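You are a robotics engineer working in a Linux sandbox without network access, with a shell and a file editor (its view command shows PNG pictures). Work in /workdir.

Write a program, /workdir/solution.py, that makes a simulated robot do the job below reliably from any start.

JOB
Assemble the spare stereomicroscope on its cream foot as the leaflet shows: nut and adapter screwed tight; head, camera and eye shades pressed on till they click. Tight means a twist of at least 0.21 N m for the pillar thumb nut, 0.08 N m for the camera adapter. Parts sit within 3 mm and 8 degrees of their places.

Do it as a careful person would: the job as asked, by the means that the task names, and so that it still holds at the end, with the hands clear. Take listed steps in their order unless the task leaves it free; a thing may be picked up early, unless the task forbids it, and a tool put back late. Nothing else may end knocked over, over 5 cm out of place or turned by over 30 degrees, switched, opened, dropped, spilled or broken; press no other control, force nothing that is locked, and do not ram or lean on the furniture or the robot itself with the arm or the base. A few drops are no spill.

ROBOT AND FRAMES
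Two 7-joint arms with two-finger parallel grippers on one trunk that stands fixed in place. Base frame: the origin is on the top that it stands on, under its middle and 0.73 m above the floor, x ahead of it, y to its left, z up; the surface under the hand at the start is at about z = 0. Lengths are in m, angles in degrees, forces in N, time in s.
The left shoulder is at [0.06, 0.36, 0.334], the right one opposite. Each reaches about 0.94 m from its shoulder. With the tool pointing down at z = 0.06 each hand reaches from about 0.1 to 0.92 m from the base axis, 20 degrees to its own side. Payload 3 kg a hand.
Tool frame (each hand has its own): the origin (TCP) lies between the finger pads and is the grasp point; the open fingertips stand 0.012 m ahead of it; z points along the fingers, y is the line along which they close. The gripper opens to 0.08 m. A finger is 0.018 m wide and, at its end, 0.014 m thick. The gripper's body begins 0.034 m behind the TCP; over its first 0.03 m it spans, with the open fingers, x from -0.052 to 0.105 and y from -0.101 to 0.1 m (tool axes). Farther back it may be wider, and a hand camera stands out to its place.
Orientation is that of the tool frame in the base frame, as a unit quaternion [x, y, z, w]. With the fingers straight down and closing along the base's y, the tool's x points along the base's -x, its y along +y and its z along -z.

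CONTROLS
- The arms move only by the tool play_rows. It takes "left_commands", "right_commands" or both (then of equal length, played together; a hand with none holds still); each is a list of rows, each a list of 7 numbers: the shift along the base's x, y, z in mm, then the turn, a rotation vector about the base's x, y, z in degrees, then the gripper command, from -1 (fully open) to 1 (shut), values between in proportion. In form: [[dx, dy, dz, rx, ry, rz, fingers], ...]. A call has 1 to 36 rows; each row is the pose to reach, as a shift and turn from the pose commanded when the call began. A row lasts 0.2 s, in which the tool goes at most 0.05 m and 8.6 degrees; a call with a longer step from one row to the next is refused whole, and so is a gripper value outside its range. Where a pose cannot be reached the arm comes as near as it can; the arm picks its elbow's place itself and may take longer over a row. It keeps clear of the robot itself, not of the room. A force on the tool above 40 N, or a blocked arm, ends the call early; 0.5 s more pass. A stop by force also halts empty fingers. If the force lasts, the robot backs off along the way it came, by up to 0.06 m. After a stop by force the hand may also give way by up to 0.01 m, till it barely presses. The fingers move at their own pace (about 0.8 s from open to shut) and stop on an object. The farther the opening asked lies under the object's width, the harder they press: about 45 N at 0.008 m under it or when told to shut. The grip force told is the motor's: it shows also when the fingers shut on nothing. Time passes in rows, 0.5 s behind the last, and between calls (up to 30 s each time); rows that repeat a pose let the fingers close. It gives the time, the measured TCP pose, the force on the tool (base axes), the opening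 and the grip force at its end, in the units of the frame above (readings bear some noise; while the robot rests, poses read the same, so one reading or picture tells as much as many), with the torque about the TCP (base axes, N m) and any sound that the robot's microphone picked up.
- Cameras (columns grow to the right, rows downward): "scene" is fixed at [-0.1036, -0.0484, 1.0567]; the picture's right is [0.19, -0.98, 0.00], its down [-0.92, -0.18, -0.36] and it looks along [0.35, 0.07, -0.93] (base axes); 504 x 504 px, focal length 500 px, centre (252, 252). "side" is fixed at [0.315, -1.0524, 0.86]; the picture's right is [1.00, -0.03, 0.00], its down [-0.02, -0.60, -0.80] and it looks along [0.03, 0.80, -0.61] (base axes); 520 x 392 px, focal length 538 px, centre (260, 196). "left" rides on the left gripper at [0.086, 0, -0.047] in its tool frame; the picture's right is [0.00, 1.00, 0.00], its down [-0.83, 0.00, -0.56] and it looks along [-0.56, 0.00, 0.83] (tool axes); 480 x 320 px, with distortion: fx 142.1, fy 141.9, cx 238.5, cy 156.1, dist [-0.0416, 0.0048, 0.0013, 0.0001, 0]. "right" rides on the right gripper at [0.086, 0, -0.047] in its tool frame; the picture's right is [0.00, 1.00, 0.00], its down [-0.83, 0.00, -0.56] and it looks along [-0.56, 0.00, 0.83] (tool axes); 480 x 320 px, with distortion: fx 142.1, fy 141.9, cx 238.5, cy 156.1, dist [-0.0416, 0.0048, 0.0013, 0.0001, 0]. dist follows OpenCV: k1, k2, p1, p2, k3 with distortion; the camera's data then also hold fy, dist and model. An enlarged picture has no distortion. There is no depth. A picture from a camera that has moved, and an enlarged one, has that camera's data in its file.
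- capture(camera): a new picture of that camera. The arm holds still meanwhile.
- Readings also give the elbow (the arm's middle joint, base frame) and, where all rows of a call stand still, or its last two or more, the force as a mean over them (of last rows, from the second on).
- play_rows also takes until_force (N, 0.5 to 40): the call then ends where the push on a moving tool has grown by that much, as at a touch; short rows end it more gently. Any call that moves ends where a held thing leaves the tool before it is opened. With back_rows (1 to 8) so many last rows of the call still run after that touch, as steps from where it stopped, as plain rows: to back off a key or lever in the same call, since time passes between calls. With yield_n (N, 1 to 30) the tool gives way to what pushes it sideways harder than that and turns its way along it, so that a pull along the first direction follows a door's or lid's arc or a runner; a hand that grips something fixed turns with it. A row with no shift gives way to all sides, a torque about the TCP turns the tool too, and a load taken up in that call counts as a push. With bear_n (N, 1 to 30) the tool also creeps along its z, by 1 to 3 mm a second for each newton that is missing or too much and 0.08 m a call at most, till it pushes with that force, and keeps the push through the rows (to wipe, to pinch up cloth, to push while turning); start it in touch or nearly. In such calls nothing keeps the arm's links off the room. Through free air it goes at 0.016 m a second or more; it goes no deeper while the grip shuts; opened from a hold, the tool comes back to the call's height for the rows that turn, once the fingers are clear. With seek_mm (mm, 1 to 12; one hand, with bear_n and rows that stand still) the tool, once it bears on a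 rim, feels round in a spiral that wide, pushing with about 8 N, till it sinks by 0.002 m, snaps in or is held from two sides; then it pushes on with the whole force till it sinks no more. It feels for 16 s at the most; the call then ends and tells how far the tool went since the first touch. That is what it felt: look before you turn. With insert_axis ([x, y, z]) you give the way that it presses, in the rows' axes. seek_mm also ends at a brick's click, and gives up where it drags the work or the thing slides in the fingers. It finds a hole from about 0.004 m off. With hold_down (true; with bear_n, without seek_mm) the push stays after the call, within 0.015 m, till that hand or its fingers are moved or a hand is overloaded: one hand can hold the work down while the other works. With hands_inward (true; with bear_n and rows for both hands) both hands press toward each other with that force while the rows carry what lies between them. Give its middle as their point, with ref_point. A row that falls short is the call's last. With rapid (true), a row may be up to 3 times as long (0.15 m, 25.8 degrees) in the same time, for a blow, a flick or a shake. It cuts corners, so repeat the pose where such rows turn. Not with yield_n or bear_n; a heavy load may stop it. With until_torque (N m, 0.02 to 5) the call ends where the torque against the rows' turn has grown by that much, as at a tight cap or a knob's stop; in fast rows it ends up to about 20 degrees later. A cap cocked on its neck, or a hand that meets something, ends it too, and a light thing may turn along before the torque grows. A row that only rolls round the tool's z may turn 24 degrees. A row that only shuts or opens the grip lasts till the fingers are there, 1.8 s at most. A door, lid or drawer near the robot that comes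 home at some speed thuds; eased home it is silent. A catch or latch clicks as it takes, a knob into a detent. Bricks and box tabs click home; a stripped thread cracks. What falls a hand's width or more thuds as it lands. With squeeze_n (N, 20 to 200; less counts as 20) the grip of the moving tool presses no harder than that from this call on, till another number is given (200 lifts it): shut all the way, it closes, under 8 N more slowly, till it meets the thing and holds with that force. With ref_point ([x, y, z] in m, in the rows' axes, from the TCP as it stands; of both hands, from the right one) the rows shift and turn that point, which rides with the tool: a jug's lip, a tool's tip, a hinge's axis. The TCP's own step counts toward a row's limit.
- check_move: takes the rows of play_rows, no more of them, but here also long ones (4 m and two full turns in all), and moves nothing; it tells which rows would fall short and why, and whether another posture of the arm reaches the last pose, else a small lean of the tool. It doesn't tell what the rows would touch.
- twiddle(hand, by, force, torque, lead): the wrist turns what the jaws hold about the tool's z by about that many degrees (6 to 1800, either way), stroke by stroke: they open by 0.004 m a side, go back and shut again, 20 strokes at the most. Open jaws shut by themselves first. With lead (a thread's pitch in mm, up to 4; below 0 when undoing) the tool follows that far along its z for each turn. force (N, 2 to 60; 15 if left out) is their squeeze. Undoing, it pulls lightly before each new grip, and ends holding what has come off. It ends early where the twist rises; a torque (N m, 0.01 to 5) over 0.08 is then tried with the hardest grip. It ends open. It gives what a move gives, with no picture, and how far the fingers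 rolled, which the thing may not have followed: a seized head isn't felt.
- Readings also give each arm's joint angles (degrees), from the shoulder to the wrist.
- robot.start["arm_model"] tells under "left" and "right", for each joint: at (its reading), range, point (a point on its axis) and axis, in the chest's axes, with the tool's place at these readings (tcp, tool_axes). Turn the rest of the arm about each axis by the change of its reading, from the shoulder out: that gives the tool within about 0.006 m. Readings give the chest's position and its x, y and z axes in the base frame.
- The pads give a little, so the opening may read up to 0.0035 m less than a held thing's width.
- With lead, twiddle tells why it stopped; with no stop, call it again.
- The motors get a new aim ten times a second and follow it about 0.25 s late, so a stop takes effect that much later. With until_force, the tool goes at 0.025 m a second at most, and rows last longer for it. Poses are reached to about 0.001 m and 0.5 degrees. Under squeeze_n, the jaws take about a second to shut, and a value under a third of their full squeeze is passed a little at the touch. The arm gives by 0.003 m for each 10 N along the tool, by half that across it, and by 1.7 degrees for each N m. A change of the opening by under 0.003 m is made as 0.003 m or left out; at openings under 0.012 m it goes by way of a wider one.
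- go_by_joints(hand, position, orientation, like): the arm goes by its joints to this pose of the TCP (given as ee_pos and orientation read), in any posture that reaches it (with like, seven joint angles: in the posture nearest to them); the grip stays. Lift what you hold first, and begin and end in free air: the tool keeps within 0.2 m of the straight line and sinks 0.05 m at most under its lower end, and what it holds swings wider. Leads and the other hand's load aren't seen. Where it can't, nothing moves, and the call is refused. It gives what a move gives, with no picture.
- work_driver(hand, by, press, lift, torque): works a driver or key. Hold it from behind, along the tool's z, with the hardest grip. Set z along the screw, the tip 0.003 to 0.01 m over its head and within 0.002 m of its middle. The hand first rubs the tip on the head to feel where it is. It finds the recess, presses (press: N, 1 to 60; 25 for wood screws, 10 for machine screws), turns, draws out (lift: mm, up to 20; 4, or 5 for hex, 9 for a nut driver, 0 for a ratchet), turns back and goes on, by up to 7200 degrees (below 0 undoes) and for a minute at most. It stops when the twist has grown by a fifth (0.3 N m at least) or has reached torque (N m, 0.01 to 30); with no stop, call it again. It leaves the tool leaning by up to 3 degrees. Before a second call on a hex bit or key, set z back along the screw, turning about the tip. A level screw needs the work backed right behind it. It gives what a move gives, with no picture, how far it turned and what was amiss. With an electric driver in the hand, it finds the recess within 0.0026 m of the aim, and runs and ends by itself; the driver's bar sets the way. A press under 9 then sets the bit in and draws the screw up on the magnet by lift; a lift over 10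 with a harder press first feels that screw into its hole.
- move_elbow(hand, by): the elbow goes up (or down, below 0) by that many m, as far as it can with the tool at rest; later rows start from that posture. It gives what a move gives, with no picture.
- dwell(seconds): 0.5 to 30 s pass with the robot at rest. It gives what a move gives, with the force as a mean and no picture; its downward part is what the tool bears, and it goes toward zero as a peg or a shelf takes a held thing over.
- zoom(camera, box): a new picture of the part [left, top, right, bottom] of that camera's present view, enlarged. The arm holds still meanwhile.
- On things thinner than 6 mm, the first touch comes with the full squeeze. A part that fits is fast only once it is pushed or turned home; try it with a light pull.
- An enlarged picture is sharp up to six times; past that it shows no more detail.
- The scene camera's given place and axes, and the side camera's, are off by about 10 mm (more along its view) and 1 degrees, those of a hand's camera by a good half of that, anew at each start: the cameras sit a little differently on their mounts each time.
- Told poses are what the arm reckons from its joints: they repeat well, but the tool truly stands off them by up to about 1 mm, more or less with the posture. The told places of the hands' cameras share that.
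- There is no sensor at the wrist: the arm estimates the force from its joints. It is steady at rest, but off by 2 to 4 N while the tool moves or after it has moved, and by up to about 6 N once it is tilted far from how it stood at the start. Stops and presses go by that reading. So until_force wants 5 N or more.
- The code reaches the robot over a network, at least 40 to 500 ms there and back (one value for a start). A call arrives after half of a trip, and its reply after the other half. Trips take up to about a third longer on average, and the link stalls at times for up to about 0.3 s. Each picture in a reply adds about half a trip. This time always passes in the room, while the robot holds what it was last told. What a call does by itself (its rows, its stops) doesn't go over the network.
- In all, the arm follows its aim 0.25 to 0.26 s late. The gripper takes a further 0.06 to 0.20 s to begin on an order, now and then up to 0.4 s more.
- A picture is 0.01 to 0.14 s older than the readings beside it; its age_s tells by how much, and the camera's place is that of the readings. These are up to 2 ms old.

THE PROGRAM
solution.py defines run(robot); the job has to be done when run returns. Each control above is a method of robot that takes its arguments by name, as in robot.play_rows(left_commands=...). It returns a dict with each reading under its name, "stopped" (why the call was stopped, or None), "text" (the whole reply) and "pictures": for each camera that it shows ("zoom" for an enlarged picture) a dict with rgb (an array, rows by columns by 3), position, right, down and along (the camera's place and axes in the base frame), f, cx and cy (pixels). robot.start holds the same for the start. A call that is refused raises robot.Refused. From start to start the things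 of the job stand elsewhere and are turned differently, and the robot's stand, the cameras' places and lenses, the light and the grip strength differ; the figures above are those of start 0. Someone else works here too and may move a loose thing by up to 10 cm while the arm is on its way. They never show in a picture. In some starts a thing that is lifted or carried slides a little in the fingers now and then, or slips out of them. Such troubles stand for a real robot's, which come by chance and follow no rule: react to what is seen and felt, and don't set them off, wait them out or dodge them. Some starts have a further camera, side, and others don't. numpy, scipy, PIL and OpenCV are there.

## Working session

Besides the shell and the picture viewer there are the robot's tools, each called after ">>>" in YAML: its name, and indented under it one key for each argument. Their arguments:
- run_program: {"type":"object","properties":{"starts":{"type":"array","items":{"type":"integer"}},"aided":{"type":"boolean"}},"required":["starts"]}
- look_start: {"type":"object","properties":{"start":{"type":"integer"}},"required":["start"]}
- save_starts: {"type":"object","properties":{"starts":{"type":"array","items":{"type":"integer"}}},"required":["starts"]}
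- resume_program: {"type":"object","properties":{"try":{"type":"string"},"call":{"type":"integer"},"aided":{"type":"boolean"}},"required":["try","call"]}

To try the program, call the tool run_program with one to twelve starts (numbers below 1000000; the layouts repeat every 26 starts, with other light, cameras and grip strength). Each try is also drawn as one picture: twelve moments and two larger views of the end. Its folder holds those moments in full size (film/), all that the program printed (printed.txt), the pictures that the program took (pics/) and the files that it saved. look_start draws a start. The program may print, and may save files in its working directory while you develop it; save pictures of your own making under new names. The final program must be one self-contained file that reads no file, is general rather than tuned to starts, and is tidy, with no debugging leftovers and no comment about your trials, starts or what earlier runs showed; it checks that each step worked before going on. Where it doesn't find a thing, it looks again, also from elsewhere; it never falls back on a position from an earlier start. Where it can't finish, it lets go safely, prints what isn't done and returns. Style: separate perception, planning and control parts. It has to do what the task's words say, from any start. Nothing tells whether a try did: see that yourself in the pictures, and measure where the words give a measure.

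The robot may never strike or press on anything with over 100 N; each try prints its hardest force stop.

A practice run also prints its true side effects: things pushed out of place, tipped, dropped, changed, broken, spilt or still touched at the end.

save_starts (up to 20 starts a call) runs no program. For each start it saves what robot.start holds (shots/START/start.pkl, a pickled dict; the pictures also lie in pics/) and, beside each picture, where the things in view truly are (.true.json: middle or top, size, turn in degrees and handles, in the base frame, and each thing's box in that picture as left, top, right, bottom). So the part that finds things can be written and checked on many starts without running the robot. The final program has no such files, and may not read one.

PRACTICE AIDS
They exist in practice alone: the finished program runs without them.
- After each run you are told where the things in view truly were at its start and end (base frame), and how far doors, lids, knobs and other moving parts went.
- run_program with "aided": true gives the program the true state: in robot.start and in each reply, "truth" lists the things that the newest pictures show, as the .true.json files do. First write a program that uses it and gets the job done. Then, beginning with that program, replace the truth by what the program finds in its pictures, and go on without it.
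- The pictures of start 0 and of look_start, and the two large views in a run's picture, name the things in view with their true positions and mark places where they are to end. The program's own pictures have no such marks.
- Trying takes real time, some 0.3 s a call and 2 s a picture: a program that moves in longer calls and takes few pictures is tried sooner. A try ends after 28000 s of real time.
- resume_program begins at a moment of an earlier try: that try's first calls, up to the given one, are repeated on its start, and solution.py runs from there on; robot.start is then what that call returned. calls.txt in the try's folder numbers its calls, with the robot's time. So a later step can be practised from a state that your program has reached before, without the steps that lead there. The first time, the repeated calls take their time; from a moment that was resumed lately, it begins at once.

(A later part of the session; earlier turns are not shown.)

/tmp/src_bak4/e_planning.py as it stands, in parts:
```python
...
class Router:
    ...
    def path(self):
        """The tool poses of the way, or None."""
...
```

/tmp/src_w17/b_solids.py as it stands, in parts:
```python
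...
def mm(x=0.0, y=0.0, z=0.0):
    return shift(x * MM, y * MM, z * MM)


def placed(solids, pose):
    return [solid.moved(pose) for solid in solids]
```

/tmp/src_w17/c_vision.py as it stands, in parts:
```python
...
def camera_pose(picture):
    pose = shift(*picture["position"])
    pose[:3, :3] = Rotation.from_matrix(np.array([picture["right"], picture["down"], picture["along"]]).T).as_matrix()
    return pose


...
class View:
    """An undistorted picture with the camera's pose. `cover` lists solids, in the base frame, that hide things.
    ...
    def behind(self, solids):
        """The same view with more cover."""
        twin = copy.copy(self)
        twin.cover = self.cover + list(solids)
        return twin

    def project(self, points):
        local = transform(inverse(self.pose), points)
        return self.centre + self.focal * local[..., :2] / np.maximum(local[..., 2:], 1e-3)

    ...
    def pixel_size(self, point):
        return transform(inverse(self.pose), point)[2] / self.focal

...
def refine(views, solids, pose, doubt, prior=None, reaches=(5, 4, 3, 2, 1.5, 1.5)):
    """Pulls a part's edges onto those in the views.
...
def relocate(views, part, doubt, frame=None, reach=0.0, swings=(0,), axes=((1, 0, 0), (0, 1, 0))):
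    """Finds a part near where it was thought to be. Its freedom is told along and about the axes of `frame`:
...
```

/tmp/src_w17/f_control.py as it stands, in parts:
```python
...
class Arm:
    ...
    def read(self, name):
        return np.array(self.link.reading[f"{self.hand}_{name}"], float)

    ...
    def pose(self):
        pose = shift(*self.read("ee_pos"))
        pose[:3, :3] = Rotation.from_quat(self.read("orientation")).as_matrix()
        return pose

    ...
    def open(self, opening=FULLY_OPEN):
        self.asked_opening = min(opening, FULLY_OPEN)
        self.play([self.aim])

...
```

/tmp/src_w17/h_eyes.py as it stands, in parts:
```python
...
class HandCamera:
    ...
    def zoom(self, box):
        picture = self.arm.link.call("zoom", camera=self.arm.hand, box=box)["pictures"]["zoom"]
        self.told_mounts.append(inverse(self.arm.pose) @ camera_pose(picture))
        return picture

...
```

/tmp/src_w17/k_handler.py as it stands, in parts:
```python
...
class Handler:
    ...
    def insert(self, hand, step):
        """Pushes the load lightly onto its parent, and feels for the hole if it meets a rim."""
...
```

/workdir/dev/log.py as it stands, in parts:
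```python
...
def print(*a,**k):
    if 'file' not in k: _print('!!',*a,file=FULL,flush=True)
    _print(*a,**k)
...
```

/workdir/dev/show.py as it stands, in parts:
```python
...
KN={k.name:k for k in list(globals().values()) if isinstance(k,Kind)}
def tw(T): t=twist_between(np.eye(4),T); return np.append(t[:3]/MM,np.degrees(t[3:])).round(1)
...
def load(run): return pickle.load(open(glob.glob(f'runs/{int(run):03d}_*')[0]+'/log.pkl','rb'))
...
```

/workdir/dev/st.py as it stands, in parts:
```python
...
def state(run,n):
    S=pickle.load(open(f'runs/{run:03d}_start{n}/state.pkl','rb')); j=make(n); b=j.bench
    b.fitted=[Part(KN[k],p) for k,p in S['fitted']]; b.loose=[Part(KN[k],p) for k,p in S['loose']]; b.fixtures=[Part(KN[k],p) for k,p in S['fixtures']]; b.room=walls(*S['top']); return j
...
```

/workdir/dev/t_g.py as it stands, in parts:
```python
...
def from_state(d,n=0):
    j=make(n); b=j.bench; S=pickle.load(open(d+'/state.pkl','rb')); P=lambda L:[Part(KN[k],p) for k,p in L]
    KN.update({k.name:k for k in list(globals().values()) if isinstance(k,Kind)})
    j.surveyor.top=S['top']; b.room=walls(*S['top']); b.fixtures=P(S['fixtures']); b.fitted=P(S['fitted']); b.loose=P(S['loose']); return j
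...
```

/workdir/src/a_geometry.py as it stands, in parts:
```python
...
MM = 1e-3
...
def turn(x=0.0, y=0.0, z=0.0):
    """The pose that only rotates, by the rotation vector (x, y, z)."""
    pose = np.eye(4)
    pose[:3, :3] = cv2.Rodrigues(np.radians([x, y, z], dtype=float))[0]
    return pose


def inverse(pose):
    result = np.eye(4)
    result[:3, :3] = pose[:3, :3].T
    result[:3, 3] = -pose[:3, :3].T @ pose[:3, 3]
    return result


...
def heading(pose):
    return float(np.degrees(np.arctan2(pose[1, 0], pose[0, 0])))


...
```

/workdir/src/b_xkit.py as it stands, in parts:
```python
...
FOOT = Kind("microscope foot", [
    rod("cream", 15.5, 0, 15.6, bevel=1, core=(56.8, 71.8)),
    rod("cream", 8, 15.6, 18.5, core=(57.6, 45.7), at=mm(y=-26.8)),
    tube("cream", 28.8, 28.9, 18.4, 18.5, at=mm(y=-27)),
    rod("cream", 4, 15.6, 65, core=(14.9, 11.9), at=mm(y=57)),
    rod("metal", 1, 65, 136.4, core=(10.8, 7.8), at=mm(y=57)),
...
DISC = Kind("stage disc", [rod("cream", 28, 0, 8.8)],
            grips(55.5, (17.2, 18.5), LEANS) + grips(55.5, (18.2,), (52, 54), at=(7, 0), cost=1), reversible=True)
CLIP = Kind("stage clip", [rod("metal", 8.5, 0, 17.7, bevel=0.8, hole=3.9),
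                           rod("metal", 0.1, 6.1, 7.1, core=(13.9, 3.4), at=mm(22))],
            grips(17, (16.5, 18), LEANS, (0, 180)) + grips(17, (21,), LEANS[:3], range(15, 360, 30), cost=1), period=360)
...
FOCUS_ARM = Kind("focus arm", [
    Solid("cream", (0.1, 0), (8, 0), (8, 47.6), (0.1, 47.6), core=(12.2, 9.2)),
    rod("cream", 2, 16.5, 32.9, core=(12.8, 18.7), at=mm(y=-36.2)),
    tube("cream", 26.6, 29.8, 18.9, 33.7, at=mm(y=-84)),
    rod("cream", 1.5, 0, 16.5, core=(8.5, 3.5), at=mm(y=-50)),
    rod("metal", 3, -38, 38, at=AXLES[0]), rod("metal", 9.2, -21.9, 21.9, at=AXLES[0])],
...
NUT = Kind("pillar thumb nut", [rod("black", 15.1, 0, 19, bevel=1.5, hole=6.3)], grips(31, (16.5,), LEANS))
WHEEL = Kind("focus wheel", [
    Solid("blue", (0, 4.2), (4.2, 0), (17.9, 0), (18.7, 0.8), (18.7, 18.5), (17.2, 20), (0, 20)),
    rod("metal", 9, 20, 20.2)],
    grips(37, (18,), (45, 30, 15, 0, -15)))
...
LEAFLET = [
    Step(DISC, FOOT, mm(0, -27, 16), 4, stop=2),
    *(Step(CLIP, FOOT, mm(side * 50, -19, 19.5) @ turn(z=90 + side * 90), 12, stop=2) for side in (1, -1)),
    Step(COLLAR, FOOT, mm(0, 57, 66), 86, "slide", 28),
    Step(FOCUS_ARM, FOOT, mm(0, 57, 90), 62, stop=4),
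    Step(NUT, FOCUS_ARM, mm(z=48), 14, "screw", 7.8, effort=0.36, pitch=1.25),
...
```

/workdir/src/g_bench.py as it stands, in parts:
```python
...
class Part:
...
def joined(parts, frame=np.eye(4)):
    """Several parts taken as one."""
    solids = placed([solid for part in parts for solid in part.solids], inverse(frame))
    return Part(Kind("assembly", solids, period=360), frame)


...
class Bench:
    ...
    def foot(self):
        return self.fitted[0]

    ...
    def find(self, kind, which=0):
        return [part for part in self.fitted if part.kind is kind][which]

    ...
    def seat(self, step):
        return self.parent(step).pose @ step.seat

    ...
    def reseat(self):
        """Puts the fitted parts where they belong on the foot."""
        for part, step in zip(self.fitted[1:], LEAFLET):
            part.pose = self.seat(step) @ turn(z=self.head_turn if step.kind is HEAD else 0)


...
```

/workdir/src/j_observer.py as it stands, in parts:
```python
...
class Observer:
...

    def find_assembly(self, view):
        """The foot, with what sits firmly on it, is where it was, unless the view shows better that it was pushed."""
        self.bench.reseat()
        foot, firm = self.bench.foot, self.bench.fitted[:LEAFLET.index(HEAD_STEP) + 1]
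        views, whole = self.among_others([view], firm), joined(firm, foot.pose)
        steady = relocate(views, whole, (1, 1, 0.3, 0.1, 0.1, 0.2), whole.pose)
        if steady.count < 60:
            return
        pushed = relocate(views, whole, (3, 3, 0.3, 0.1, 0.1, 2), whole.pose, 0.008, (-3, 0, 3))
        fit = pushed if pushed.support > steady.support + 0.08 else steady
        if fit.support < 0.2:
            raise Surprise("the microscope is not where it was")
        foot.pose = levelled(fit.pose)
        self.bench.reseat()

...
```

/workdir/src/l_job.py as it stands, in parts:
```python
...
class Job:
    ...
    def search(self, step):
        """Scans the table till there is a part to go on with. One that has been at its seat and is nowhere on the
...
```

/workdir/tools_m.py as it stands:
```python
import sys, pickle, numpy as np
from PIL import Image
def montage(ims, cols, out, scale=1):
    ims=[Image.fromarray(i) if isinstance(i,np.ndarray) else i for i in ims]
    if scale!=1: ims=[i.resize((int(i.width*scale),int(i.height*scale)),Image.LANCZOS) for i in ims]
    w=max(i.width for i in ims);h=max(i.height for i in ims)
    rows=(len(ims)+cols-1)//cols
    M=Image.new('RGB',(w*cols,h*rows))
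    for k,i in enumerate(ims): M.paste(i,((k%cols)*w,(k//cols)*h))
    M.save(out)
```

View /workdir/runs/085_start59/film.png

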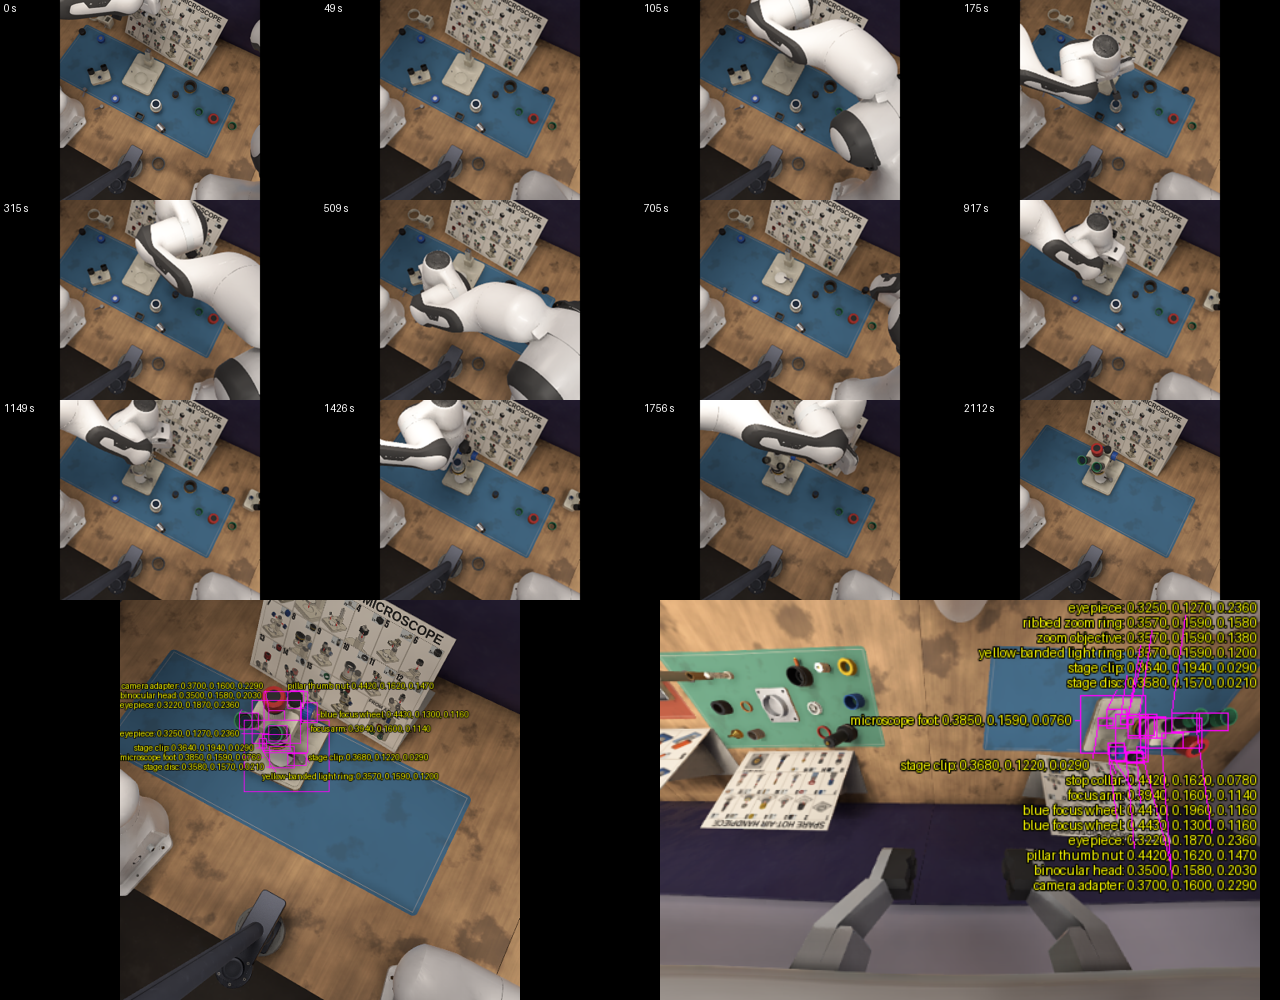

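```bash
cd /workdir && sed -n '/^def relocate/,/^def [a-z]/p' src/c_vision.py; sed -n '/^def search/,/^def [a-z]/p' src/c_vision.py; sed -n '/^class Fit/,/^def [a-z]/p' src/c_vision.py;  sed -n '/^def refine/,/^def [a-z]/p' src/c_vision.py; cat dev/pic.py
```

```text
def relocate(views, part, doubt, frame=None, reach=0.0, swings=(0,), axes=((1, 0, 0), (0, 1, 0))):
    """Finds a part near where it was thought to be. Its freedom is told along and about the axes of `frame`:
    `doubt` as for refine, and a search by `reach` along two axes and by `swings` about the third."""
    frame = shift(*part.centre) if frame is None else frame
    relative = inverse(frame) @ part.pose
    solids, start = placed(part.kind.solids, relative), frame
    if reach:
        poses = [frame @ turn(*swing * np.cross(*axes)) for swing in swings]
        start = search(views[-1], solids, poses, reach, np.array(axes) @ frame[:3, :3].T).pose
    fit = refine(views, solids, start, doubt)
    return replace(fit, pose=fit.pose @ relative)


def convincing(support, colour_match):
def search(view, solids, poses, reach, axes=((1, 0, 0), (0, 1, 0))):
    """The pose that best lines up with the edges, among these poses shifted by up to `reach` along two axes."""
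    best = Fit(poses[0], -1.0)
    for pose in poses:
        points, pixels, normals = view.outline(solids, pose, spacing=10)
        if len(points) < 8:
            continue
        every = len(points) // 160 + 1
        points, pixels, normals = transform(pose, points[::every]), pixels[::every], normals[::every]
        pixel = view.pixel_size(points.mean(axis=0))
        spread = int(np.clip(reach / pixel / 30, 1, 4))
        count = int(min(reach / pixel / spread / 1.5, 30)) + 1
        steps = np.linspace(-reach, reach, 2 * count + 1)
        shifts = np.stack(np.meshgrid(steps, steps), axis=-1).reshape(-1, 2)
        flow = np.array([view.project(points + MM * np.array(axis)) - pixels for axis in axes]) / MM
        places = (pixels + (shifts @ flow.reshape(2, -1)).reshape(len(shifts), -1, 2)).astype(int)
        places = np.clip(places, 0, view.size - 1)
        bins = np.round(np.arctan2(normals[:, 1], normals[:, 0]) / np.pi * View.DIRECTIONS).astype(int)
        scores = view.edge_map(spread)[bins % View.DIRECTIONS, places[..., 1], places[..., 0]].mean(axis=1)
        if scores.max() > best.support:
            best = Fit(shift(*shifts[scores.argmax()] @ np.array(axes)) @ pose, float(scores.max()))
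    return best


def refine(views, solids, pose, doubt, prior=None, reaches=(5, 4, 3, 2, 1.5, 1.5)):
class Fit:
    pose: np.ndarray
    support: float = 0.0                # the share of the visible edges that the pictures bear out
    information: np.ndarray = None      # inverse covariance of a shift (m) and turn (radians) in the part frame
    count: int = 0                      # of the points tried on those edges

    @property
    def evidence(self):
        """Rates fits of different shapes: an edge that is seen counts far more than one that is not."""
        return self.count * (self.support - 0.2)


def nudged(pose, twist):
def refine(views, solids, pose, doubt, prior=None, reaches=(5, 4, 3, 2, 1.5, 1.5)):
    """Pulls a part's edges onto those in the views.

    `doubt` tells how far the pose may differ from `prior`: along the part's axes in mm, about them in degrees.
    """
    prior = pose if prior is None else prior
    stiffness = np.diag(1 / np.append(np.multiply(doubt[:3], MM), np.radians(doubt[3:])) ** 2)
    fit = Fit(pose, 0.0, stiffness)
    for reach in reaches:
        rows, misses, plain = [], [], []
        for view in views:
            points, pixels, normals = view.outline(solids, fit.pose)
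            if len(points) < 8:
                continue
            offsets, clarity = view.nearest_edges(pixels, normals, reach)
            flow = np.array([view.project(transform(fit.pose, points + 0.1 * MM * axis)) - pixels for axis in np.eye(3)])
            lever = np.einsum("anp,np->na", flow, normals) / (0.1 * MM)
            rows.append(np.hstack([lever, np.cross(points, lever)]))
            misses.append(offsets)
            plain.append(clarity)
        if not rows:
            return Fit(fit.pose, 0.0, stiffness)
        rows, misses, plain = np.concatenate(rows), np.concatenate(misses), np.concatenate(plain)
        step, pull = np.zeros(6), stiffness @ twist_between(fit.pose, prior)
        for _ in range(4):
            weights = 0.5 * plain / (1 + ((misses - rows @ step) / (0.35 * reach)) ** 2) ** 2
            information = (rows.T * weights) @ rows
            step = np.linalg.solve(information + stiffness, (rows.T * weights) @ misses + pull)
        support = float(np.mean(plain * (np.abs(misses - rows @ step) < 1.0)))
        fit = Fit(nudged(fit.pose, step), support, information, len(misses))
    return fit


def relocate(views, part, doubt, frame=None, reach=0.0, swings=(0,), axes=((1, 0, 0), (0, 1, 0))):
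# pic.py run start id[,id..] [cols] [scale] [raw]
exec(open('/workdir/dev/show.py').read().split("if __name__")[0])
L=pickle.load(open(f'runs/{int(sys.argv[1]):03d}_start{sys.argv[2]}/log.pkl','rb')); ims=[]
for i in sys.argv[3].split(','):
    e=dict(L[int(i)]); e['rgb']=cv2.imdecode(e['jpg'],1); e.pop('known')
    if len(sys.argv)>6: e['items']={}
    im=overlay(e,float(sys.argv[5]) if len(sys.argv)>5 else 1); ims.append(im)
montage(ims,int(sys.argv[4]) if len(sys.argv)>4 else 3,'m.png')
```

```bash
cd /workdir && export OMP_NUM_THREADS=1 OPENBLAS_NUM_THREADS=1 && cat > dev/t_w.py <<'EOF'
import sys; A=sys.argv[1:]; sys.argv=sys.argv[:1]
exec(open('/workdir/dev/show.py').read().split("if __name__")[0])
for d in sorted(glob.glob('runs/079_*')+glob.glob('runs/08[02]_*')+glob.glob('runs/075_*'))[int(A[0])::2]:
    if not os.path.exists(d+'/state.pkl'): continue
    S=pickle.load(open(d+'/state.pkl','rb'))
    if len(S['fitted'])<19: continue
    L=pickle.load(open(d+'/log.pkl','rb')); b=Bench(); b.fitted=[Part(KN[k],p) for k,p in S['fitted']]; b.reseat(); out=[[],[]]
    arm=b.find(FOCUS_ARM)
    ids=[i for i,e in enumerate(L) if any(f[0]=='find_assembly' for f in e['fits'])][-9:]
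    for i in ids:
        e=dict(L[i]); e['rgb']=cv2.imdecode(e['jpg'],1); e.pop('known',None); V=View(e,e['pose'],(),e['wood'])
        core=[arm,b.find(NUT)]; whole=joined(core,arm.pose); cov=lambda *w:V.behind([s for p in b.fitted if p not in w for s in p.solids])
        f=relocate([cov(*core)],whole,(1.5,1.5,.2,.1,.1,.5),whole.pose); ch=f.pose@inverse(whole.pose)
        for k in (0,1):
            w=b.find(WHEEL,k); seat=ch@w.pose; v=cov(w)
            s=search(v,WHEEL.solids,[seat@mm(z=h) for h in range(-1,9)],.3*MM,seat[:3,:2].T)
            r=relocate([v],Part(WHEEL,s.pose),(.4,.4,2,.5,.5,.01),s.pose)
            if r.count>25 and r.support>.45 and f.count>25 and r.information[2,2]>3e6: out[k].append(round((inverse(seat)@r.pose)[2,3]/MM+1,1))
    print(d[5:],*[' '.join(map(str,o))+' |' for o in out],flush=True)
EOF
(python3 dev/t_w.py 0 > /tmp/w0.txt 2>&1 & python3 dev/t_w.py 1 > /tmp/w1.txt 2>&1; wait); cat /tmp/w0.txt /tmp/w1.txt | cut -c1-150
```

```text
075_start108 -0.6 -0.2 -0.6 | -0.1 0.1 0.3 0.1 0.0 |
075_start114  | 0.5 0.3 |
075_start118 -0.2 | 0.3 0.4 |
079_start143  | 0.9 1.8 2.2 2.8 |
079_start145 -0.3 -0.4 -1.1 -1.0 | -1.4 -1.3 |
079_start147  | -0.7 0.3 |
079_start149 0.6 -0.2 -0.3 | 0.3 |
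079_start151  | -0.2 0.1 |
080_start39  | 1.5 0.2 |
080_start41 -0.5 -0.8 -1.0 -1.3 | -0.8 |
080_start46 -0.5 -0.5 0.0 -0.3 | -0.3 -0.2 -0.2 -0.4 |
082_start45 -0.0 -0.5 -1.1 -0.1 | 0.0 -0.3 |
082_start49 -0.2 | 0.1 |
082_start51 -0.2 | -0.1 |
075_start111 -0.6 -0.8 -0.3 -0.5 | 0.2 -0.4 0.1 |
075_start117  | 0.8 0.3 |
075_start125  |  |
079_start146 0.2 0.2 0.4 0.2 -0.1 -0.1 | -1.0 |
079_start150 0.2 0.1 0.1 0.3 -0.0 | 0.1 0.5 |
079_start152 -0.1 -0.1 0.0 0.4 | 2.0 0.5 |
080_start38 -0.1 -0.4 -0.2 -0.4 -0.0 | -0.4 -0.4 0.0 -0.2 -0.2 -0.4 |
080_start40 0.0 | 0.3 |
080_start42 0.1 -0.1 -0.3 -0.2 | -1.6 |
080_start47 0.2 -0.1 | 0.6 |
082_start44 0.3 -1.8 | 2.0 2.4 |
082_start48  | -0.3 0.1 0.1 |
082_start50  | 0.6 |
082_start52 -0.8 | 0.3 |
```

```bash
cd /workdir && for r in 079_start143 082_start44 079_start152; do echo $r; awk '/^== step/{s=$3} (s==6||s==7)&&/feel|ON SEAT|seek|pick|!!/' runs/$r/detail.txt | cut -c1-130; done; grep -n "def do\b" -B2 -A3 src/l_job.py | head; grep -n "def walls" src/*.py
```

```text
079_start143
  pick left [293. 527.  10.] up 1.00 grip [  0.   0.  18.   0. -15.   0.] cost 2.4 1.5 0.1 [ 16.   3. -30. 157. 138. -17. -79.] [ 
    feel 441 8 free [ 0.2 -0.3 -0.7 -0.2 -0.3  0.1] [4.  1.5 0.4]
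    feel 455 7 HALT [-0.4  0.8 -0.2 -0.  -0.2  0.3] [ 5.3 -3.  -1.3]
    feel 456 7 HALT [-0.4  0.8 -0.2 -0.   0.  -0.5] [ 5.7 -2.  -0.8]
  ON SEAT focus wheel [-0.2 -0.4 -0.1 -0.4  0.4  0. ]
  pick right [207. 349.  10.] up 1.00 grip [ 0.  0. 18.  0. 45.  0.] cost 6.5 2.4 1.9 [66. 60.  4. 61. 38. 82. 55.] [  63.   68.  
    feel 473 8 free [-0.7 -0.2  0.2  0.1  0.1  0.4] [-3.1 -1.6 -1.6]
    feel 486 7 HALT [-0.6  0.1  2.3  0.1  0.1 -0. ] [ 0.6 -0.5 -1.7]
    feel 487 7 HALT [-0.5  0.1 -2.   0.2  0.   0. ] [0.9 0.2 0.7]
    feel 488 7 HALT [-0.5  0.3 -2.2  0.1  0.2  0.1] [ 3.2 -0.5 -2. ]
  ON SEAT focus wheel [-0.2  0.2 -0.5 -0.  -0.1  0. ]
082_start44
  pick left [436. 385.  10.] up 1.00 grip [  0.   0.  18.   0. -15.   0.] cost 3.7 0.5 2.5 [ -10.   -1.    5.  158.   33.   29. -1
    feel 794 8 free [-0.3 -0.3  1.2 -0.3 -0.1  0.1] [-0.6  0.2  2.5]
    feel 806 7 HALT [ 0.1 -0.1 -1.1 -0.1 -0.2  0.2] [5.5 0.7 1.8]
    feel 807 7 HALT [ 0.2 -0.  -1.1  0.2  0.4  0.1] [4.3 1.3 1.3]
  ON SEAT focus wheel [ 0.3 -0.  -0.5  0.4  0.6  0. ]
  pick left [ 40. 495.  10.] up 1.00 grip [11.5  0.  19.7  0.  50.   0. ] cost 8.4 2.2 0.5 [-103.   -6.    1.  168.    3.   69.   
    feel 826 8 free [-0.1  0.2  0.3  0.2 -0.3 -0.1] [1.6 1.7 1.7]
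    feel 837 6 HALT [ -70.9  102.3 -514.2   85.9  -45.3   66.3] [-1.3  0.9  4.3]
    feel 838 6 HALT [ -71.1  102.1 -514.4   85.8  -45.5   66.3] [0.4 1.1 3.3]
  pick left [ 380. -320.   10.] up 1.00 grip [ 0.  0. 18.  0.  0.  0.] cost 0.9 0.4 0.5 [  63.   51.    3.   72.   -3.   57. -129.
    feel 848 8 free [ 0.1 -0.7  1.   0.  -0.1 -0. ] [0.6 1.1 2.3]
    feel 866 7 HALT [ 0.2  0.6 -1.6  0.4  0.1  0.3] [-0.5  3.4  2.6]
    feel 867 7 HALT [ 0.2  0.5 -1.6  0.1 -0.   0.2] [0.4 1.4 2.6]
  ON SEAT focus wheel [-0.5  0.4 -0.1 -0.4 -0.1  0. ]
079_start152
  pick right [255. 289.  10.] up 1.00 grip [  0.   0.  18.   0. -15.   0.] cost 2.3 1.0 0.5 [ 33.  44.  41. 106. -35.  31. -13.] [
    feel 319 8 free [ 0.  -0.   0.2 -0.1  0.  -0. ] [-1.   0.6 -1.7]
    feel 332 7 HALT [-0.2 -0.  13.3  0.  -0.2  0. ] [-0.9 -1.8 -2.7]
    feel 333 7 HALT [-0.1 -0.1 12.8  0.  -0.2  0. ] [-1.   2.5 -2.6]
    seek 334 [-0.8  0.6 -1.7  0.5 -0.3 -0.2] [ 1.1 -1.1 -3.8]
    feel 335 7 HALT [-0.7  0.5 -1.8  0.2  0.2 -0.1] [-0.5 -0.1 -1.7]
    feel 336 7 HALT [-0.6  0.6 -1.8  0.1 -0.  -0.1] [-0.4  0.4 -1.3]
  ON SEAT focus wheel [-0.3  0.8 -0.6  0.3  0.5 -0. ]
  pick right [ 68. 153.  10.] up 1.00 grip [  0.   0.  18.   0. -15.   0.] cost 4.1 3.1 0.2 [ 21.  32.  59. 139. -53.  20.   3.] [
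    feel 348 8 free [ 0.1 -0.1 -0.  -0.3  0.2 -0. ] [-0.9  3.1 -1.4]
    feel 362 7 HALT [-0.3 -0.4 -1.3 -0.   0.  -0. ] [-1.5  2.2 -3.1]
    feel 363 7 HALT [-0.3 -0.4 -1.3 -0.   0.  -0. ] [-1.5  1.6 -3.1]
  ON SEAT focus wheel [ 0.1 -0.1 -0.  -0.1 -0.3 -0. ]
320-        raise Trouble("the bench could not be surveyed")
321-
322:    def do(self, step):
323-        self.troubles, self.attempted, self.relayed, self.offered, last = [], None, [], False, None
324-        for _ in range(self.ATTEMPTS):
325-            try:
src/j_observer.py:168:def walls(low, high):
```

```bash
cd /workdir && export OMP_NUM_THREADS=1 OPENBLAS_NUM_THREADS=1 && cat > dev/t_c.py <<'EOF'
import sys,re; A=sys.argv[1:]; sys.argv=sys.argv[:1]
exec(open('/workdir/dev/show.py').read().split("if __name__")[0])
for d in sorted(glob.glob('runs/079_*')+glob.glob('runs/08[02]_*')+glob.glob('runs/075_*'))[int(A[0])::2]:
    if not os.path.exists(d+'/state.pkl'): continue
    S=pickle.load(open(d+'/state.pkl','rb'))
    if len(S['fitted'])<19: continue
    L=pickle.load(open(d+'/log.pkl','rb')); b=Bench(); b.fitted=[Part(KN[k],p) for k,p in S['fitted']]; b.reseat(); out=[[],[]]
    at=[l.split(']')[0].split()[-1] for l in open(d+'/detail.txt') if 'ON SEAT stage clip' in l]
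    ids=[i for i,e in enumerate(L) if any(f[0]=='find_assembly' for f in e['fits'])][-14:]
    for i in ids:
        e=dict(L[i]); e['rgb']=cv2.imdecode(e['jpg'],1); e.pop('known',None); V=View(e,e['pose'],(),e['wood'])
        cov=lambda *w:V.behind([s for p in b.fitted if p not in w for s in p.solids])
        f=relocate([cov(b.foot)],b.foot,(1.5,1.5,.2,.1,.1,.5),b.foot.pose); ch=f.pose@inverse(b.foot.pose)
        for k in (0,1):
            w=b.find(CLIP,k); seat=ch@w.pose; v=cov(w)
            s=search(v,CLIP.solids,[seat@turn(z=h) for h in range(-14,15,2)],.5*MM,seat[:3,:2].T)
            r=relocate([v],Part(CLIP,s.pose),(.5,.5,.5,.5,.5,4),s.pose)
            if r.count>12 and r.support>.45 and r.information[5,5]>1500: out[k].append(int(round(heading(inverse(seat)@r.pose))))
    print(d[5:],at,*[' '.join(map(str,o))+' |' for o in out],flush=True)
EOF
(python3 dev/t_c.py 0 > /tmp/w0.txt 2>&1 & python3 dev/t_c.py 1 > /tmp/w1.txt 2>&1; wait); cat /tmp/w0.txt /tmp/w1.txt | cut -c1-150
```

```text
075_start108 ['0.7', '-0.4'] 1 | 1 |
075_start114 ['0.4', '-0.1'] -3 | 2 0 |
075_start118 ['0.5', '-1.7'] 0 | -3 -1 |
079_start143 ['0.3', '0.5']  | -1 0 0 |
079_start145 ['-0.3', '-0.1']  |  |
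079_start147 ['0.4', '-0.']  | 0 -1 |
079_start149 ['0.3', '-0.6'] 1 1 | 0 |
079_start151 ['0.4', '0.6']  |  |
080_start39 ['-0.2', '-0.8']  | -2 |
080_start41 ['-0.3', '0.6']  |  |
080_start46 ['-0.4', '0.5']  | 1 2 |
082_start45 ['-0.1', '-0.3'] 0 0 | 0 |
082_start49 ['-1.8', '0.3']  |  |
082_start51 ['-0.4', '0.2']  |  |
075_start111 ['0.', '1.2'] 0 0 | 0 0 1 |
075_start117 ['0.4', '1.1'] -1 -3 | 2 1 1 -1 1 2 |
075_start125 ['-0.3', '0.3'] -1 | 0 1 |
079_start146 ['0.8', '-0.4'] 0 -1 -1 0 2 | 0 0 |
079_start150 ['1.2', '-0.6'] 0 0 |  |
079_start152 ['0.1', '0.1'] -1 | 0 1 |
080_start38 ['-0.6', '-0.4']  |  |
080_start40 ['0.9', '-0.9'] -1 | 0 -1 -1 |
080_start42 ['0.6', '0.2'] -1 -1 -1 0 |  |
080_start47 ['0.6', '-0.4'] -2 |  |
082_start44 ['-0.7', '-0.4']  | -1 -1 |
082_start48 ['0.3', '1.'] 1 | 0 |
082_start50 ['0.2', '0.2']  |  |
082_start52 ['0.8', '0.5']  | 1 0 |
```

```bash
cd /workdir && export OMP_NUM_THREADS=1 OPENBLAS_NUM_THREADS=1 && ls runs/085_start61/pics | wc -l; ls runs/085_start61/pics | sed -n '200,206p'; cat runs/085_start61/pics/$(ls runs/085_start61/pics | grep json | tail -1) | head -c 600; echo; cat dev/ends.py; sed -n '/^def camera_pose/,/^def [a-z]/p' src/c_vision.py src/a_geometry.py; sed -n '/^class View/,/def outline/p' src/c_vision.py | head -60
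```

```text
468
313_zoom.png
315_zoom.json
315_zoom.png
316_zoom.json
316_zoom.png
317_zoom.json
317_zoom.png
{"position": [0.299, -0.1485, 0.3996], "right": [-0.8653, 0.5011, 0.0022], "down": [0.4143, 0.713, 0.5656], "along": [0.2818, 0.4903, -0.8247], "f": 297.1, "cx": 241.1, "cy": 252.9, "age_s": 0.032}
# ends.py RUN : the last hand-camera views of the head in each try of a run (log build), or the film's last frame
import sys,glob,re; sys.path.insert(0,'/workdir')
from tools_m import montage
import cv2,numpy as np
ims=[]
for d in sorted(glob.glob(f'/workdir/runs/{int(sys.argv[1]):03d}_start*')):
    zs=sorted(glob.glob(d+'/pics/*zoom*.png'),key=lambda f:int(re.search(r'/(\d+)_[^/]*$',f).group(1)))
    for f in zs[-2:]:
        im=cv2.imread(f)[...,::-1]; im=cv2.resize(im,(390,260),interpolation=cv2.INTER_AREA); im=np.ascontiguousarray(np.clip(255*(im/255*1.2)**.75,0,255).astype('u1'))
        cv2.putText(im,d.split('start')[1],(4,18),0,.7,(255,255,0),2); ims.append(im)
montage(ims,4,'/workdir/m.png'); print(len(ims))
def camera_pose(picture):
    pose = shift(*picture["position"])
    pose[:3, :3] = Rotation.from_matrix(np.array([picture["right"], picture["down"], picture["along"]]).T).as_matrix()
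    return pose


def lookup(image, pixels):
class View:
    """An undistorted picture with the camera's pose. `cover` lists solids, in the base frame, that hide things.

    A stitched picture may have gaps: its "known" mask tells which pixels hold something.
    """
    DIRECTIONS = 8

    def __init__(self, picture, pose, cover=(), wood=None):
        self.pose, self.cover, self.wood = pose, list(cover), wood
        self.focal, self.centre = picture["f"], np.array([picture["cx"], picture["cy"]])
        self.rgb = cv2.GaussianBlur(picture["rgb"].astype(np.float32), (0, 0), 0.8)
        self.size = np.array(self.rgb.shape[1::-1])
        known = picture.get("known", np.ones(self.rgb.shape[:2], np.uint8))
        self.known = cv2.erode(known, np.ones((9, 9), np.uint8), borderValue=0) > 0
        self.slopes = [cv2.Sobel(self.rgb, -1, *order, scale=1 / 8) * self.known[..., None] for order in ((1, 0), (0, 1))]
        grain = np.median(np.sqrt((self.slopes[0] ** 2 + self.slopes[1] ** 2).sum(axis=2))[self.known])
        self.faint = 1.5 * grain + 1.0
        self.edge_maps = {}

    @property
    def eye(self):
        return self.pose[:3, 3]

    def behind(self, solids):
        """The same view with more cover."""
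        twin = copy.copy(self)
        twin.cover = self.cover + list(solids)
        return twin

    def project(self, points):
        local = transform(inverse(self.pose), points)
        return self.centre + self.focal * local[..., :2] / np.maximum(local[..., 2:], 1e-3)

    def shows(self, pixels):
        places = np.clip(pixels, 0, self.size - 1).astype(int)
        return self.known[places[..., 1], places[..., 0]]

    def on_level(self, pixels, height=0.0):
        """Where the rays through these pixels meet a level plane."""
        flat = (np.asarray(pixels, float) - self.centre) / self.focal
        rays = np.concatenate([flat, np.ones_like(flat[..., :1])], axis=-1) @ self.pose[:3, :3].T
        return self.eye + rays * (height - self.eye[2]) / np.minimum(rays[..., 2:], -1e-3)

    def pixel_size(self, point):
        return transform(inverse(self.pose), point)[2] / self.focal

    def clarity(self, slope):
        """From 0 for no edge to 1 for a plain one."""
        return slope ** 2 / (slope ** 2 + self.faint ** 2)

    def edge_map(self, spread):
        """For each direction, how plain an edge that runs across it is within `spread` pixels of each pixel."""
        if spread not in self.edge_maps:
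            across, down = self.slopes
            xx, xy, yy = ((a * b).sum(axis=2) for a, b in ((across, across), (across, down), (down, down)))
            xx, xy, yy = (cv2.GaussianBlur(term, (0, 0), 0.8) for term in (xx, xy, yy))
            slope = np.sqrt(np.hypot(xx - yy, 2 * xy))
            plain = self.clarity(slope / 2) * (slope >= 0.6 * cv2.dilate(slope, np.ones((5, 5), np.uint8)))
            doubled = np.arctan2(2 * xy, xx - yy)
            disc = cv2.getStructuringElement(cv2.MORPH_ELLIPSE, (2 * spread + 1,) * 2)
```

```bash
cd /workdir && export OMP_NUM_THREADS=1 OPENBLAS_NUM_THREADS=1 && cat > dev/t_c2.py <<'EOF'
import sys,re,json; A=sys.argv[1:]; sys.argv=sys.argv[:1]
exec(open('/workdir/dev/show.py').read().split("if __name__")[0])
d=f'runs/{A[0]}'; foot=mm(*map(float,A[1:3]))@turn(z=float(A[3])); k=int(A[4]); ims=[]
b=Bench(); b.fitted=[Part(FOOT,foot)]
for s in LEAFLET: b.fitted.append(Part(s.kind,b.seat(s)))
clip=b.find(CLIP,k)
for f in sorted(glob.glob(d+'/pics/*zoom.json'),key=lambda f:int(re.search(r'/(\d+)_[^/]*$',f).group(1))):
    e=json.load(open(f)); e['rgb']=cv2.imread(f[:-4]+'png')[...,::-1]; V=View(e,camera_pose(e)); p=V.project(clip.centre); px=V.pixel_size(clip.centre)
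    if 0<px<.0009 and (p>15).all() and (p<V.size-15).all():
        r=.035/px; M=np.float32([[65/r,0,65-p[0]*65/r],[0,65/r,65-p[1]*65/r]]); im=cv2.warpAffine(e['rgb'],M,(130,130),flags=cv2.INTER_CUBIC)
        im=np.ascontiguousarray(np.clip(255*(im/255*1.2)**.75,0,255).astype('u1')); cv2.putText(im,f.split('/')[-1][:3],(2,12),0,.45,(255,0,0),1); ims.append(im)
print(len(ims)); montage(ims[:84],12,'m.png')
EOF
python3 dev/t_c2.py 085_start61 375 -86.5 -97 0
```

```text
51
```

View /workdir/m.png

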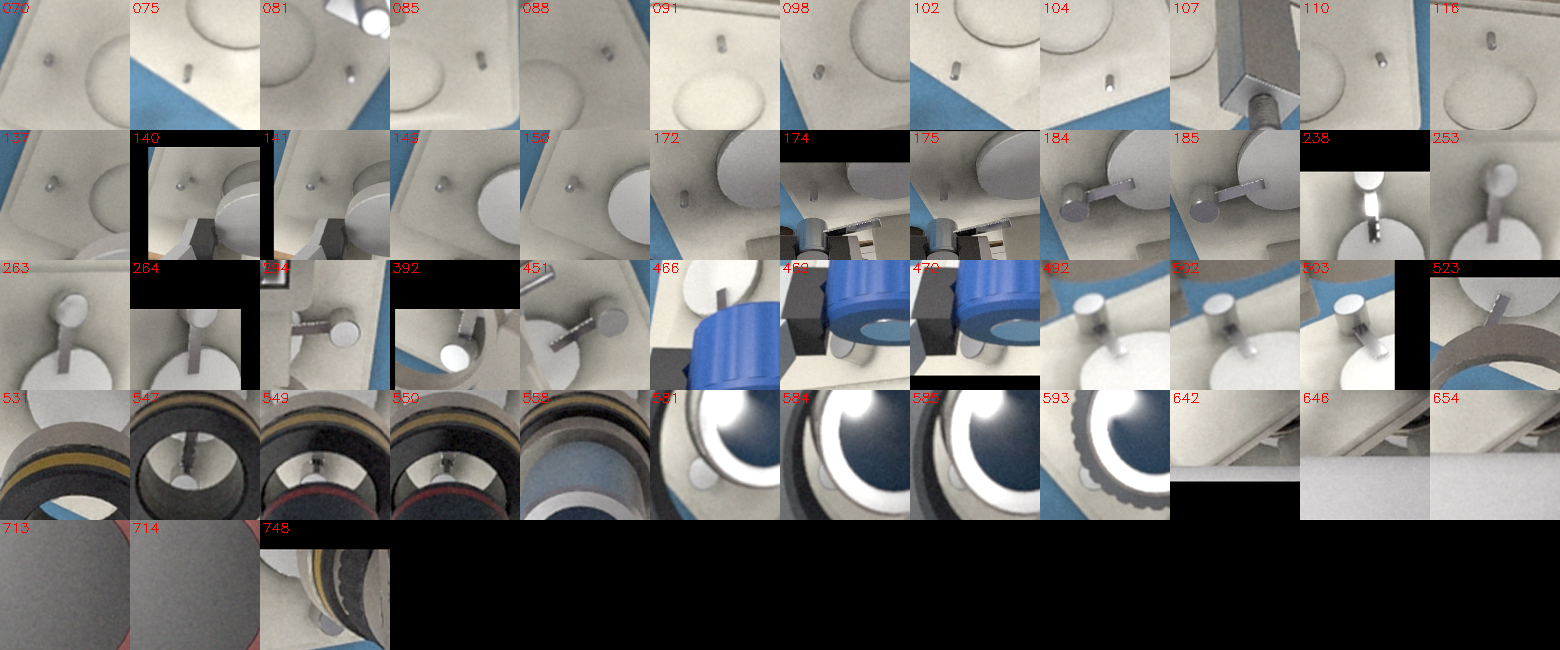

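```bash
cd /workdir && export OMP_NUM_THREADS=1 OPENBLAS_NUM_THREADS=1 && cat > dev/t_c3.py <<'EOF'
import sys,re,json; A=sys.argv[1:]; sys.argv=sys.argv[:1]
exec(open('/workdir/dev/show.py').read().split("if __name__")[0])
d=f'runs/{A[0]}'; foot=mm(*map(float,A[1:3]))@turn(z=float(A[3])); k=int(A[4]); out=[]
b=Bench(); b.fitted=[Part(FOOT,foot)]
for s in LEAFLET: b.fitted.append(Part(s.kind,b.seat(s)))
clip=b.find(CLIP,k)
for f in sorted(glob.glob(d+'/pics/*zoom.json'),key=lambda f:int(re.search(r'/(\d+)_[^/]*$',f).group(1))):
    n=int(f.split('/')[-1].split('_')[0])
    e=json.load(open(f)); e['rgb']=cv2.imread(f[:-4]+'png')[...,::-1]; V=View(e,camera_pose(e)); p=V.project(clip.centre); px=V.pixel_size(clip.centre)
    if n>150 and 0<px<.0013 and (p>15).all() and (p<V.size-15).all():
        s=search(V,CLIP.solids,[clip.pose@turn(z=h) for h in range(-15,16,3)],9*MM)
        r=relocate([V],Part(CLIP,s.pose),(3,3,.5,.3,.3,6),s.pose)
        if r.support>.55: out.append(f'{n}:{heading(inverse(clip.pose)@r.pose):.0f}({r.support:.1f})')
print(A[0],k,' '.join(out))
EOF
(python3 dev/t_c3.py 085_start61 375 -86.5 -97 0 & python3 dev/t_c3.py 085_start60 361.5 9.5 -90.5 0; wait); grep -c . runs/085_start61/calls.txt; grep -n "twiddle" runs/085_start61/calls.txt | awk '{print $1}' | cut -d: -f1 | tr '\n' ' '; echo; grep -n "twiddle" runs/085_start60/calls.txt | cut -d: -f1 | tr '\n' ' '
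```

```text
085_start61 0 238:8(0.6) 253:8(0.6) 263:6(0.6) 264:7(0.6) 330:6(0.7) 450:8(0.6) 477:8(0.6) 774:5(0.6)
085_start60 0 204:4(0.7) 205:4(0.8) 208:6(0.6) 215:4(0.7) 216:4(0.6) 233:4(0.6) 244:3(0.7) 259:4(0.7) 275:4(0.7) 287:5(0.7) 306:5(0.7) 317:4(0.6) 452:3(0.6) 462:3(0.6) 581:4(0.7) 596:4(0.7) 859:5(0.7) 869:5(0.6)
822
354 357 360 363 366 369 372 375 378 381 384 387 390 393 396 613 616 619 622 625 628 631 
343 346 349 352 355 358 361 364 367 370 373 376 379 382 704 707 710 713 716 719 
```

```bash
cd /workdir && export OMP_NUM_THREADS=1 OPENBLAS_NUM_THREADS=1 && sed -i 's/if r.support>.55:/if r.support>float(A[5]) and n<int(A[6]):/' dev/t_c3.py && (python3 dev/t_c3.py 085_start61 375 -86.5 -97 0 .2 260 & python3 dev/t_c3.py 085_start60 361.5 9.5 -90.5 0 .2 220; wait); python3 - <<'EOF'
import sys; sys.path.insert(0,'/workdir')
from tools_m import montage
import cv2,numpy as np,glob
fs=[f'runs/085_start61/pics/{n}_zoom.png' for n in (171,172,174,175,184,185)]
ims=[np.ascontiguousarray(np.clip(255*(cv2.imread(f)[...,::-1]/255*1.2)**.75,0,255).astype('u1')) for f in fs]
montage(ims,3,'m.png')
EOF
```

```text
085_start61 0 184:8(0.3) 185:1(0.4) 238:8(0.6) 253:8(0.6)
085_start60 0 183:3(0.5) 184:3(0.5) 204:4(0.7) 205:4(0.8) 207:4(0.5) 208:6(0.6) 215:4(0.7) 216:4(0.6)
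```

View /workdir/m.png

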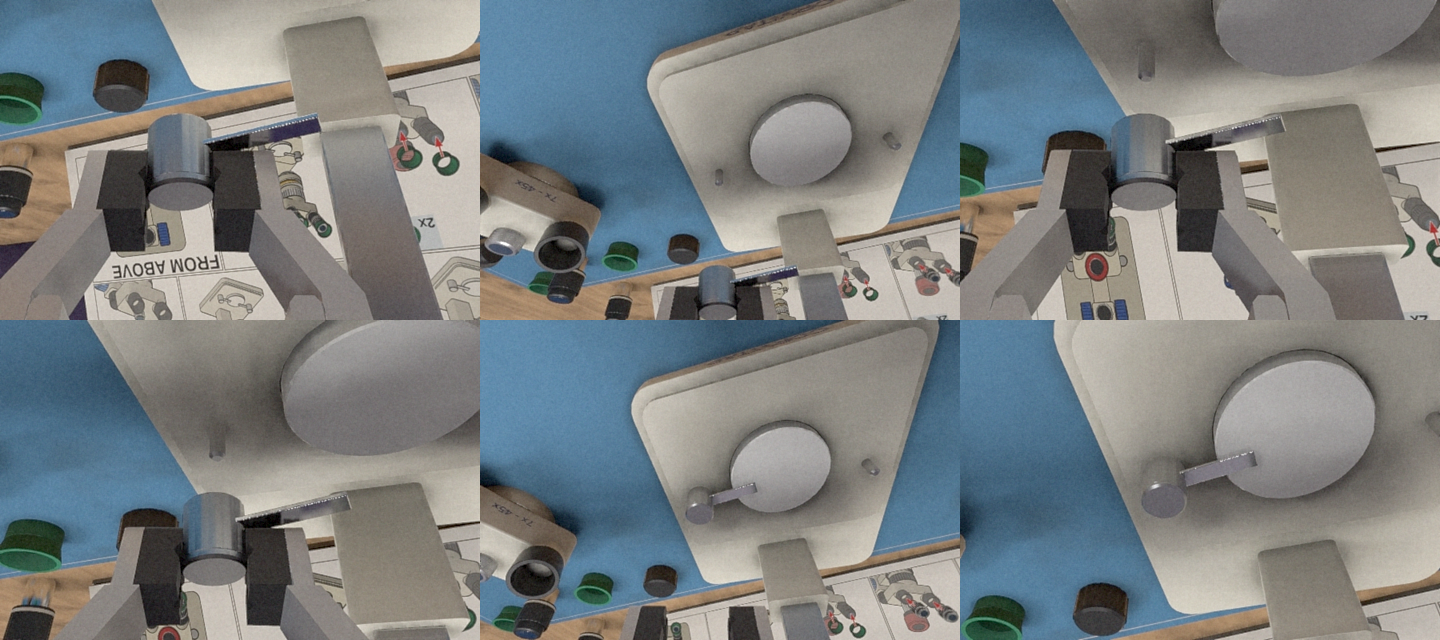

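```bash
cd /workdir && export OMP_NUM_THREADS=1 OPENBLAS_NUM_THREADS=1 && cat > dev/t_c4.py <<'EOF'
import sys,re,json; A=sys.argv[1:]; sys.argv=sys.argv[:1]
exec(open('/workdir/dev/show.py').read().split("if __name__")[0])
def V(d,n):
    f=f'runs/{d}/pics/{n}_zoom.json'; e=json.load(open(f)); e['rgb']=cv2.imread(f[:-4]+'png')[...,::-1]; return View(e,camera_pose(e))
for d,foot,a,c,held in (('085_start61',mm(375,-86.5)@turn(z=-97),184,185,(171,174)),('085_start60',mm(361.5,9.5)@turn(z=-90.5),183,184,())):
    v=V(d,a); sol=FOOT.solids+placed(DISC.solids,LEAFLET[0].seat)
    p=max((refine([v],sol,search(v,sol,[foot@mm(z=z)],.015).pose,(8,8,8,1.5,1.5,1.5)) for z in (-6,0,6)),key=lambda f:f.support); p=refine([v],sol,p.pose,(8,8,8,1.5,1.5,1.5)); 
    v=V(d,c).behind(placed(sol,p.pose)); seat=p.pose@LEAFLET[1].seat
    for st in (5,2):
        poses=[seat@mm(z=h)@turn(z=s) for h in range(0,16,2) for s in range(-40,41,st)]
        s=search(v,CLIP.solids,poses,1.5*MM,seat[:3,:2].T); r=relocate([v],Part(CLIP,s.pose),(.8,.8,3,1.5,1.5,3),s.pose)
        print(d,round(p.support,2),st,tw(inverse(seat)@s.pose),tw(inverse(seat)@r.pose),round(r.support,2))
EOF
python3 dev/t_c4.py
```

```text
085_start61 0.66 5 [ 0.5  1.5  2.  -0.   0.   5. ] [ 0.4  1.4  1.1  0.3 -0.   4.6] 0.49
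085_start61 0.66 2 [ 0.5  0.5  0.  -0.   0.   4. ] [0.3 0.5 0.1 0.2 0.  4.7] 0.5
085_start60 0.56 5 [ 0.  -0.5  0.   0.   0.   5. ] [-0.1 -0.3  0.2 -0.4  0.2  3.8] 0.62
085_start60 0.56 2 [0. 0. 0. 0. 0. 4.] [-0.   0.  -0.4 -0.2  0.   3.6] 0.61
```

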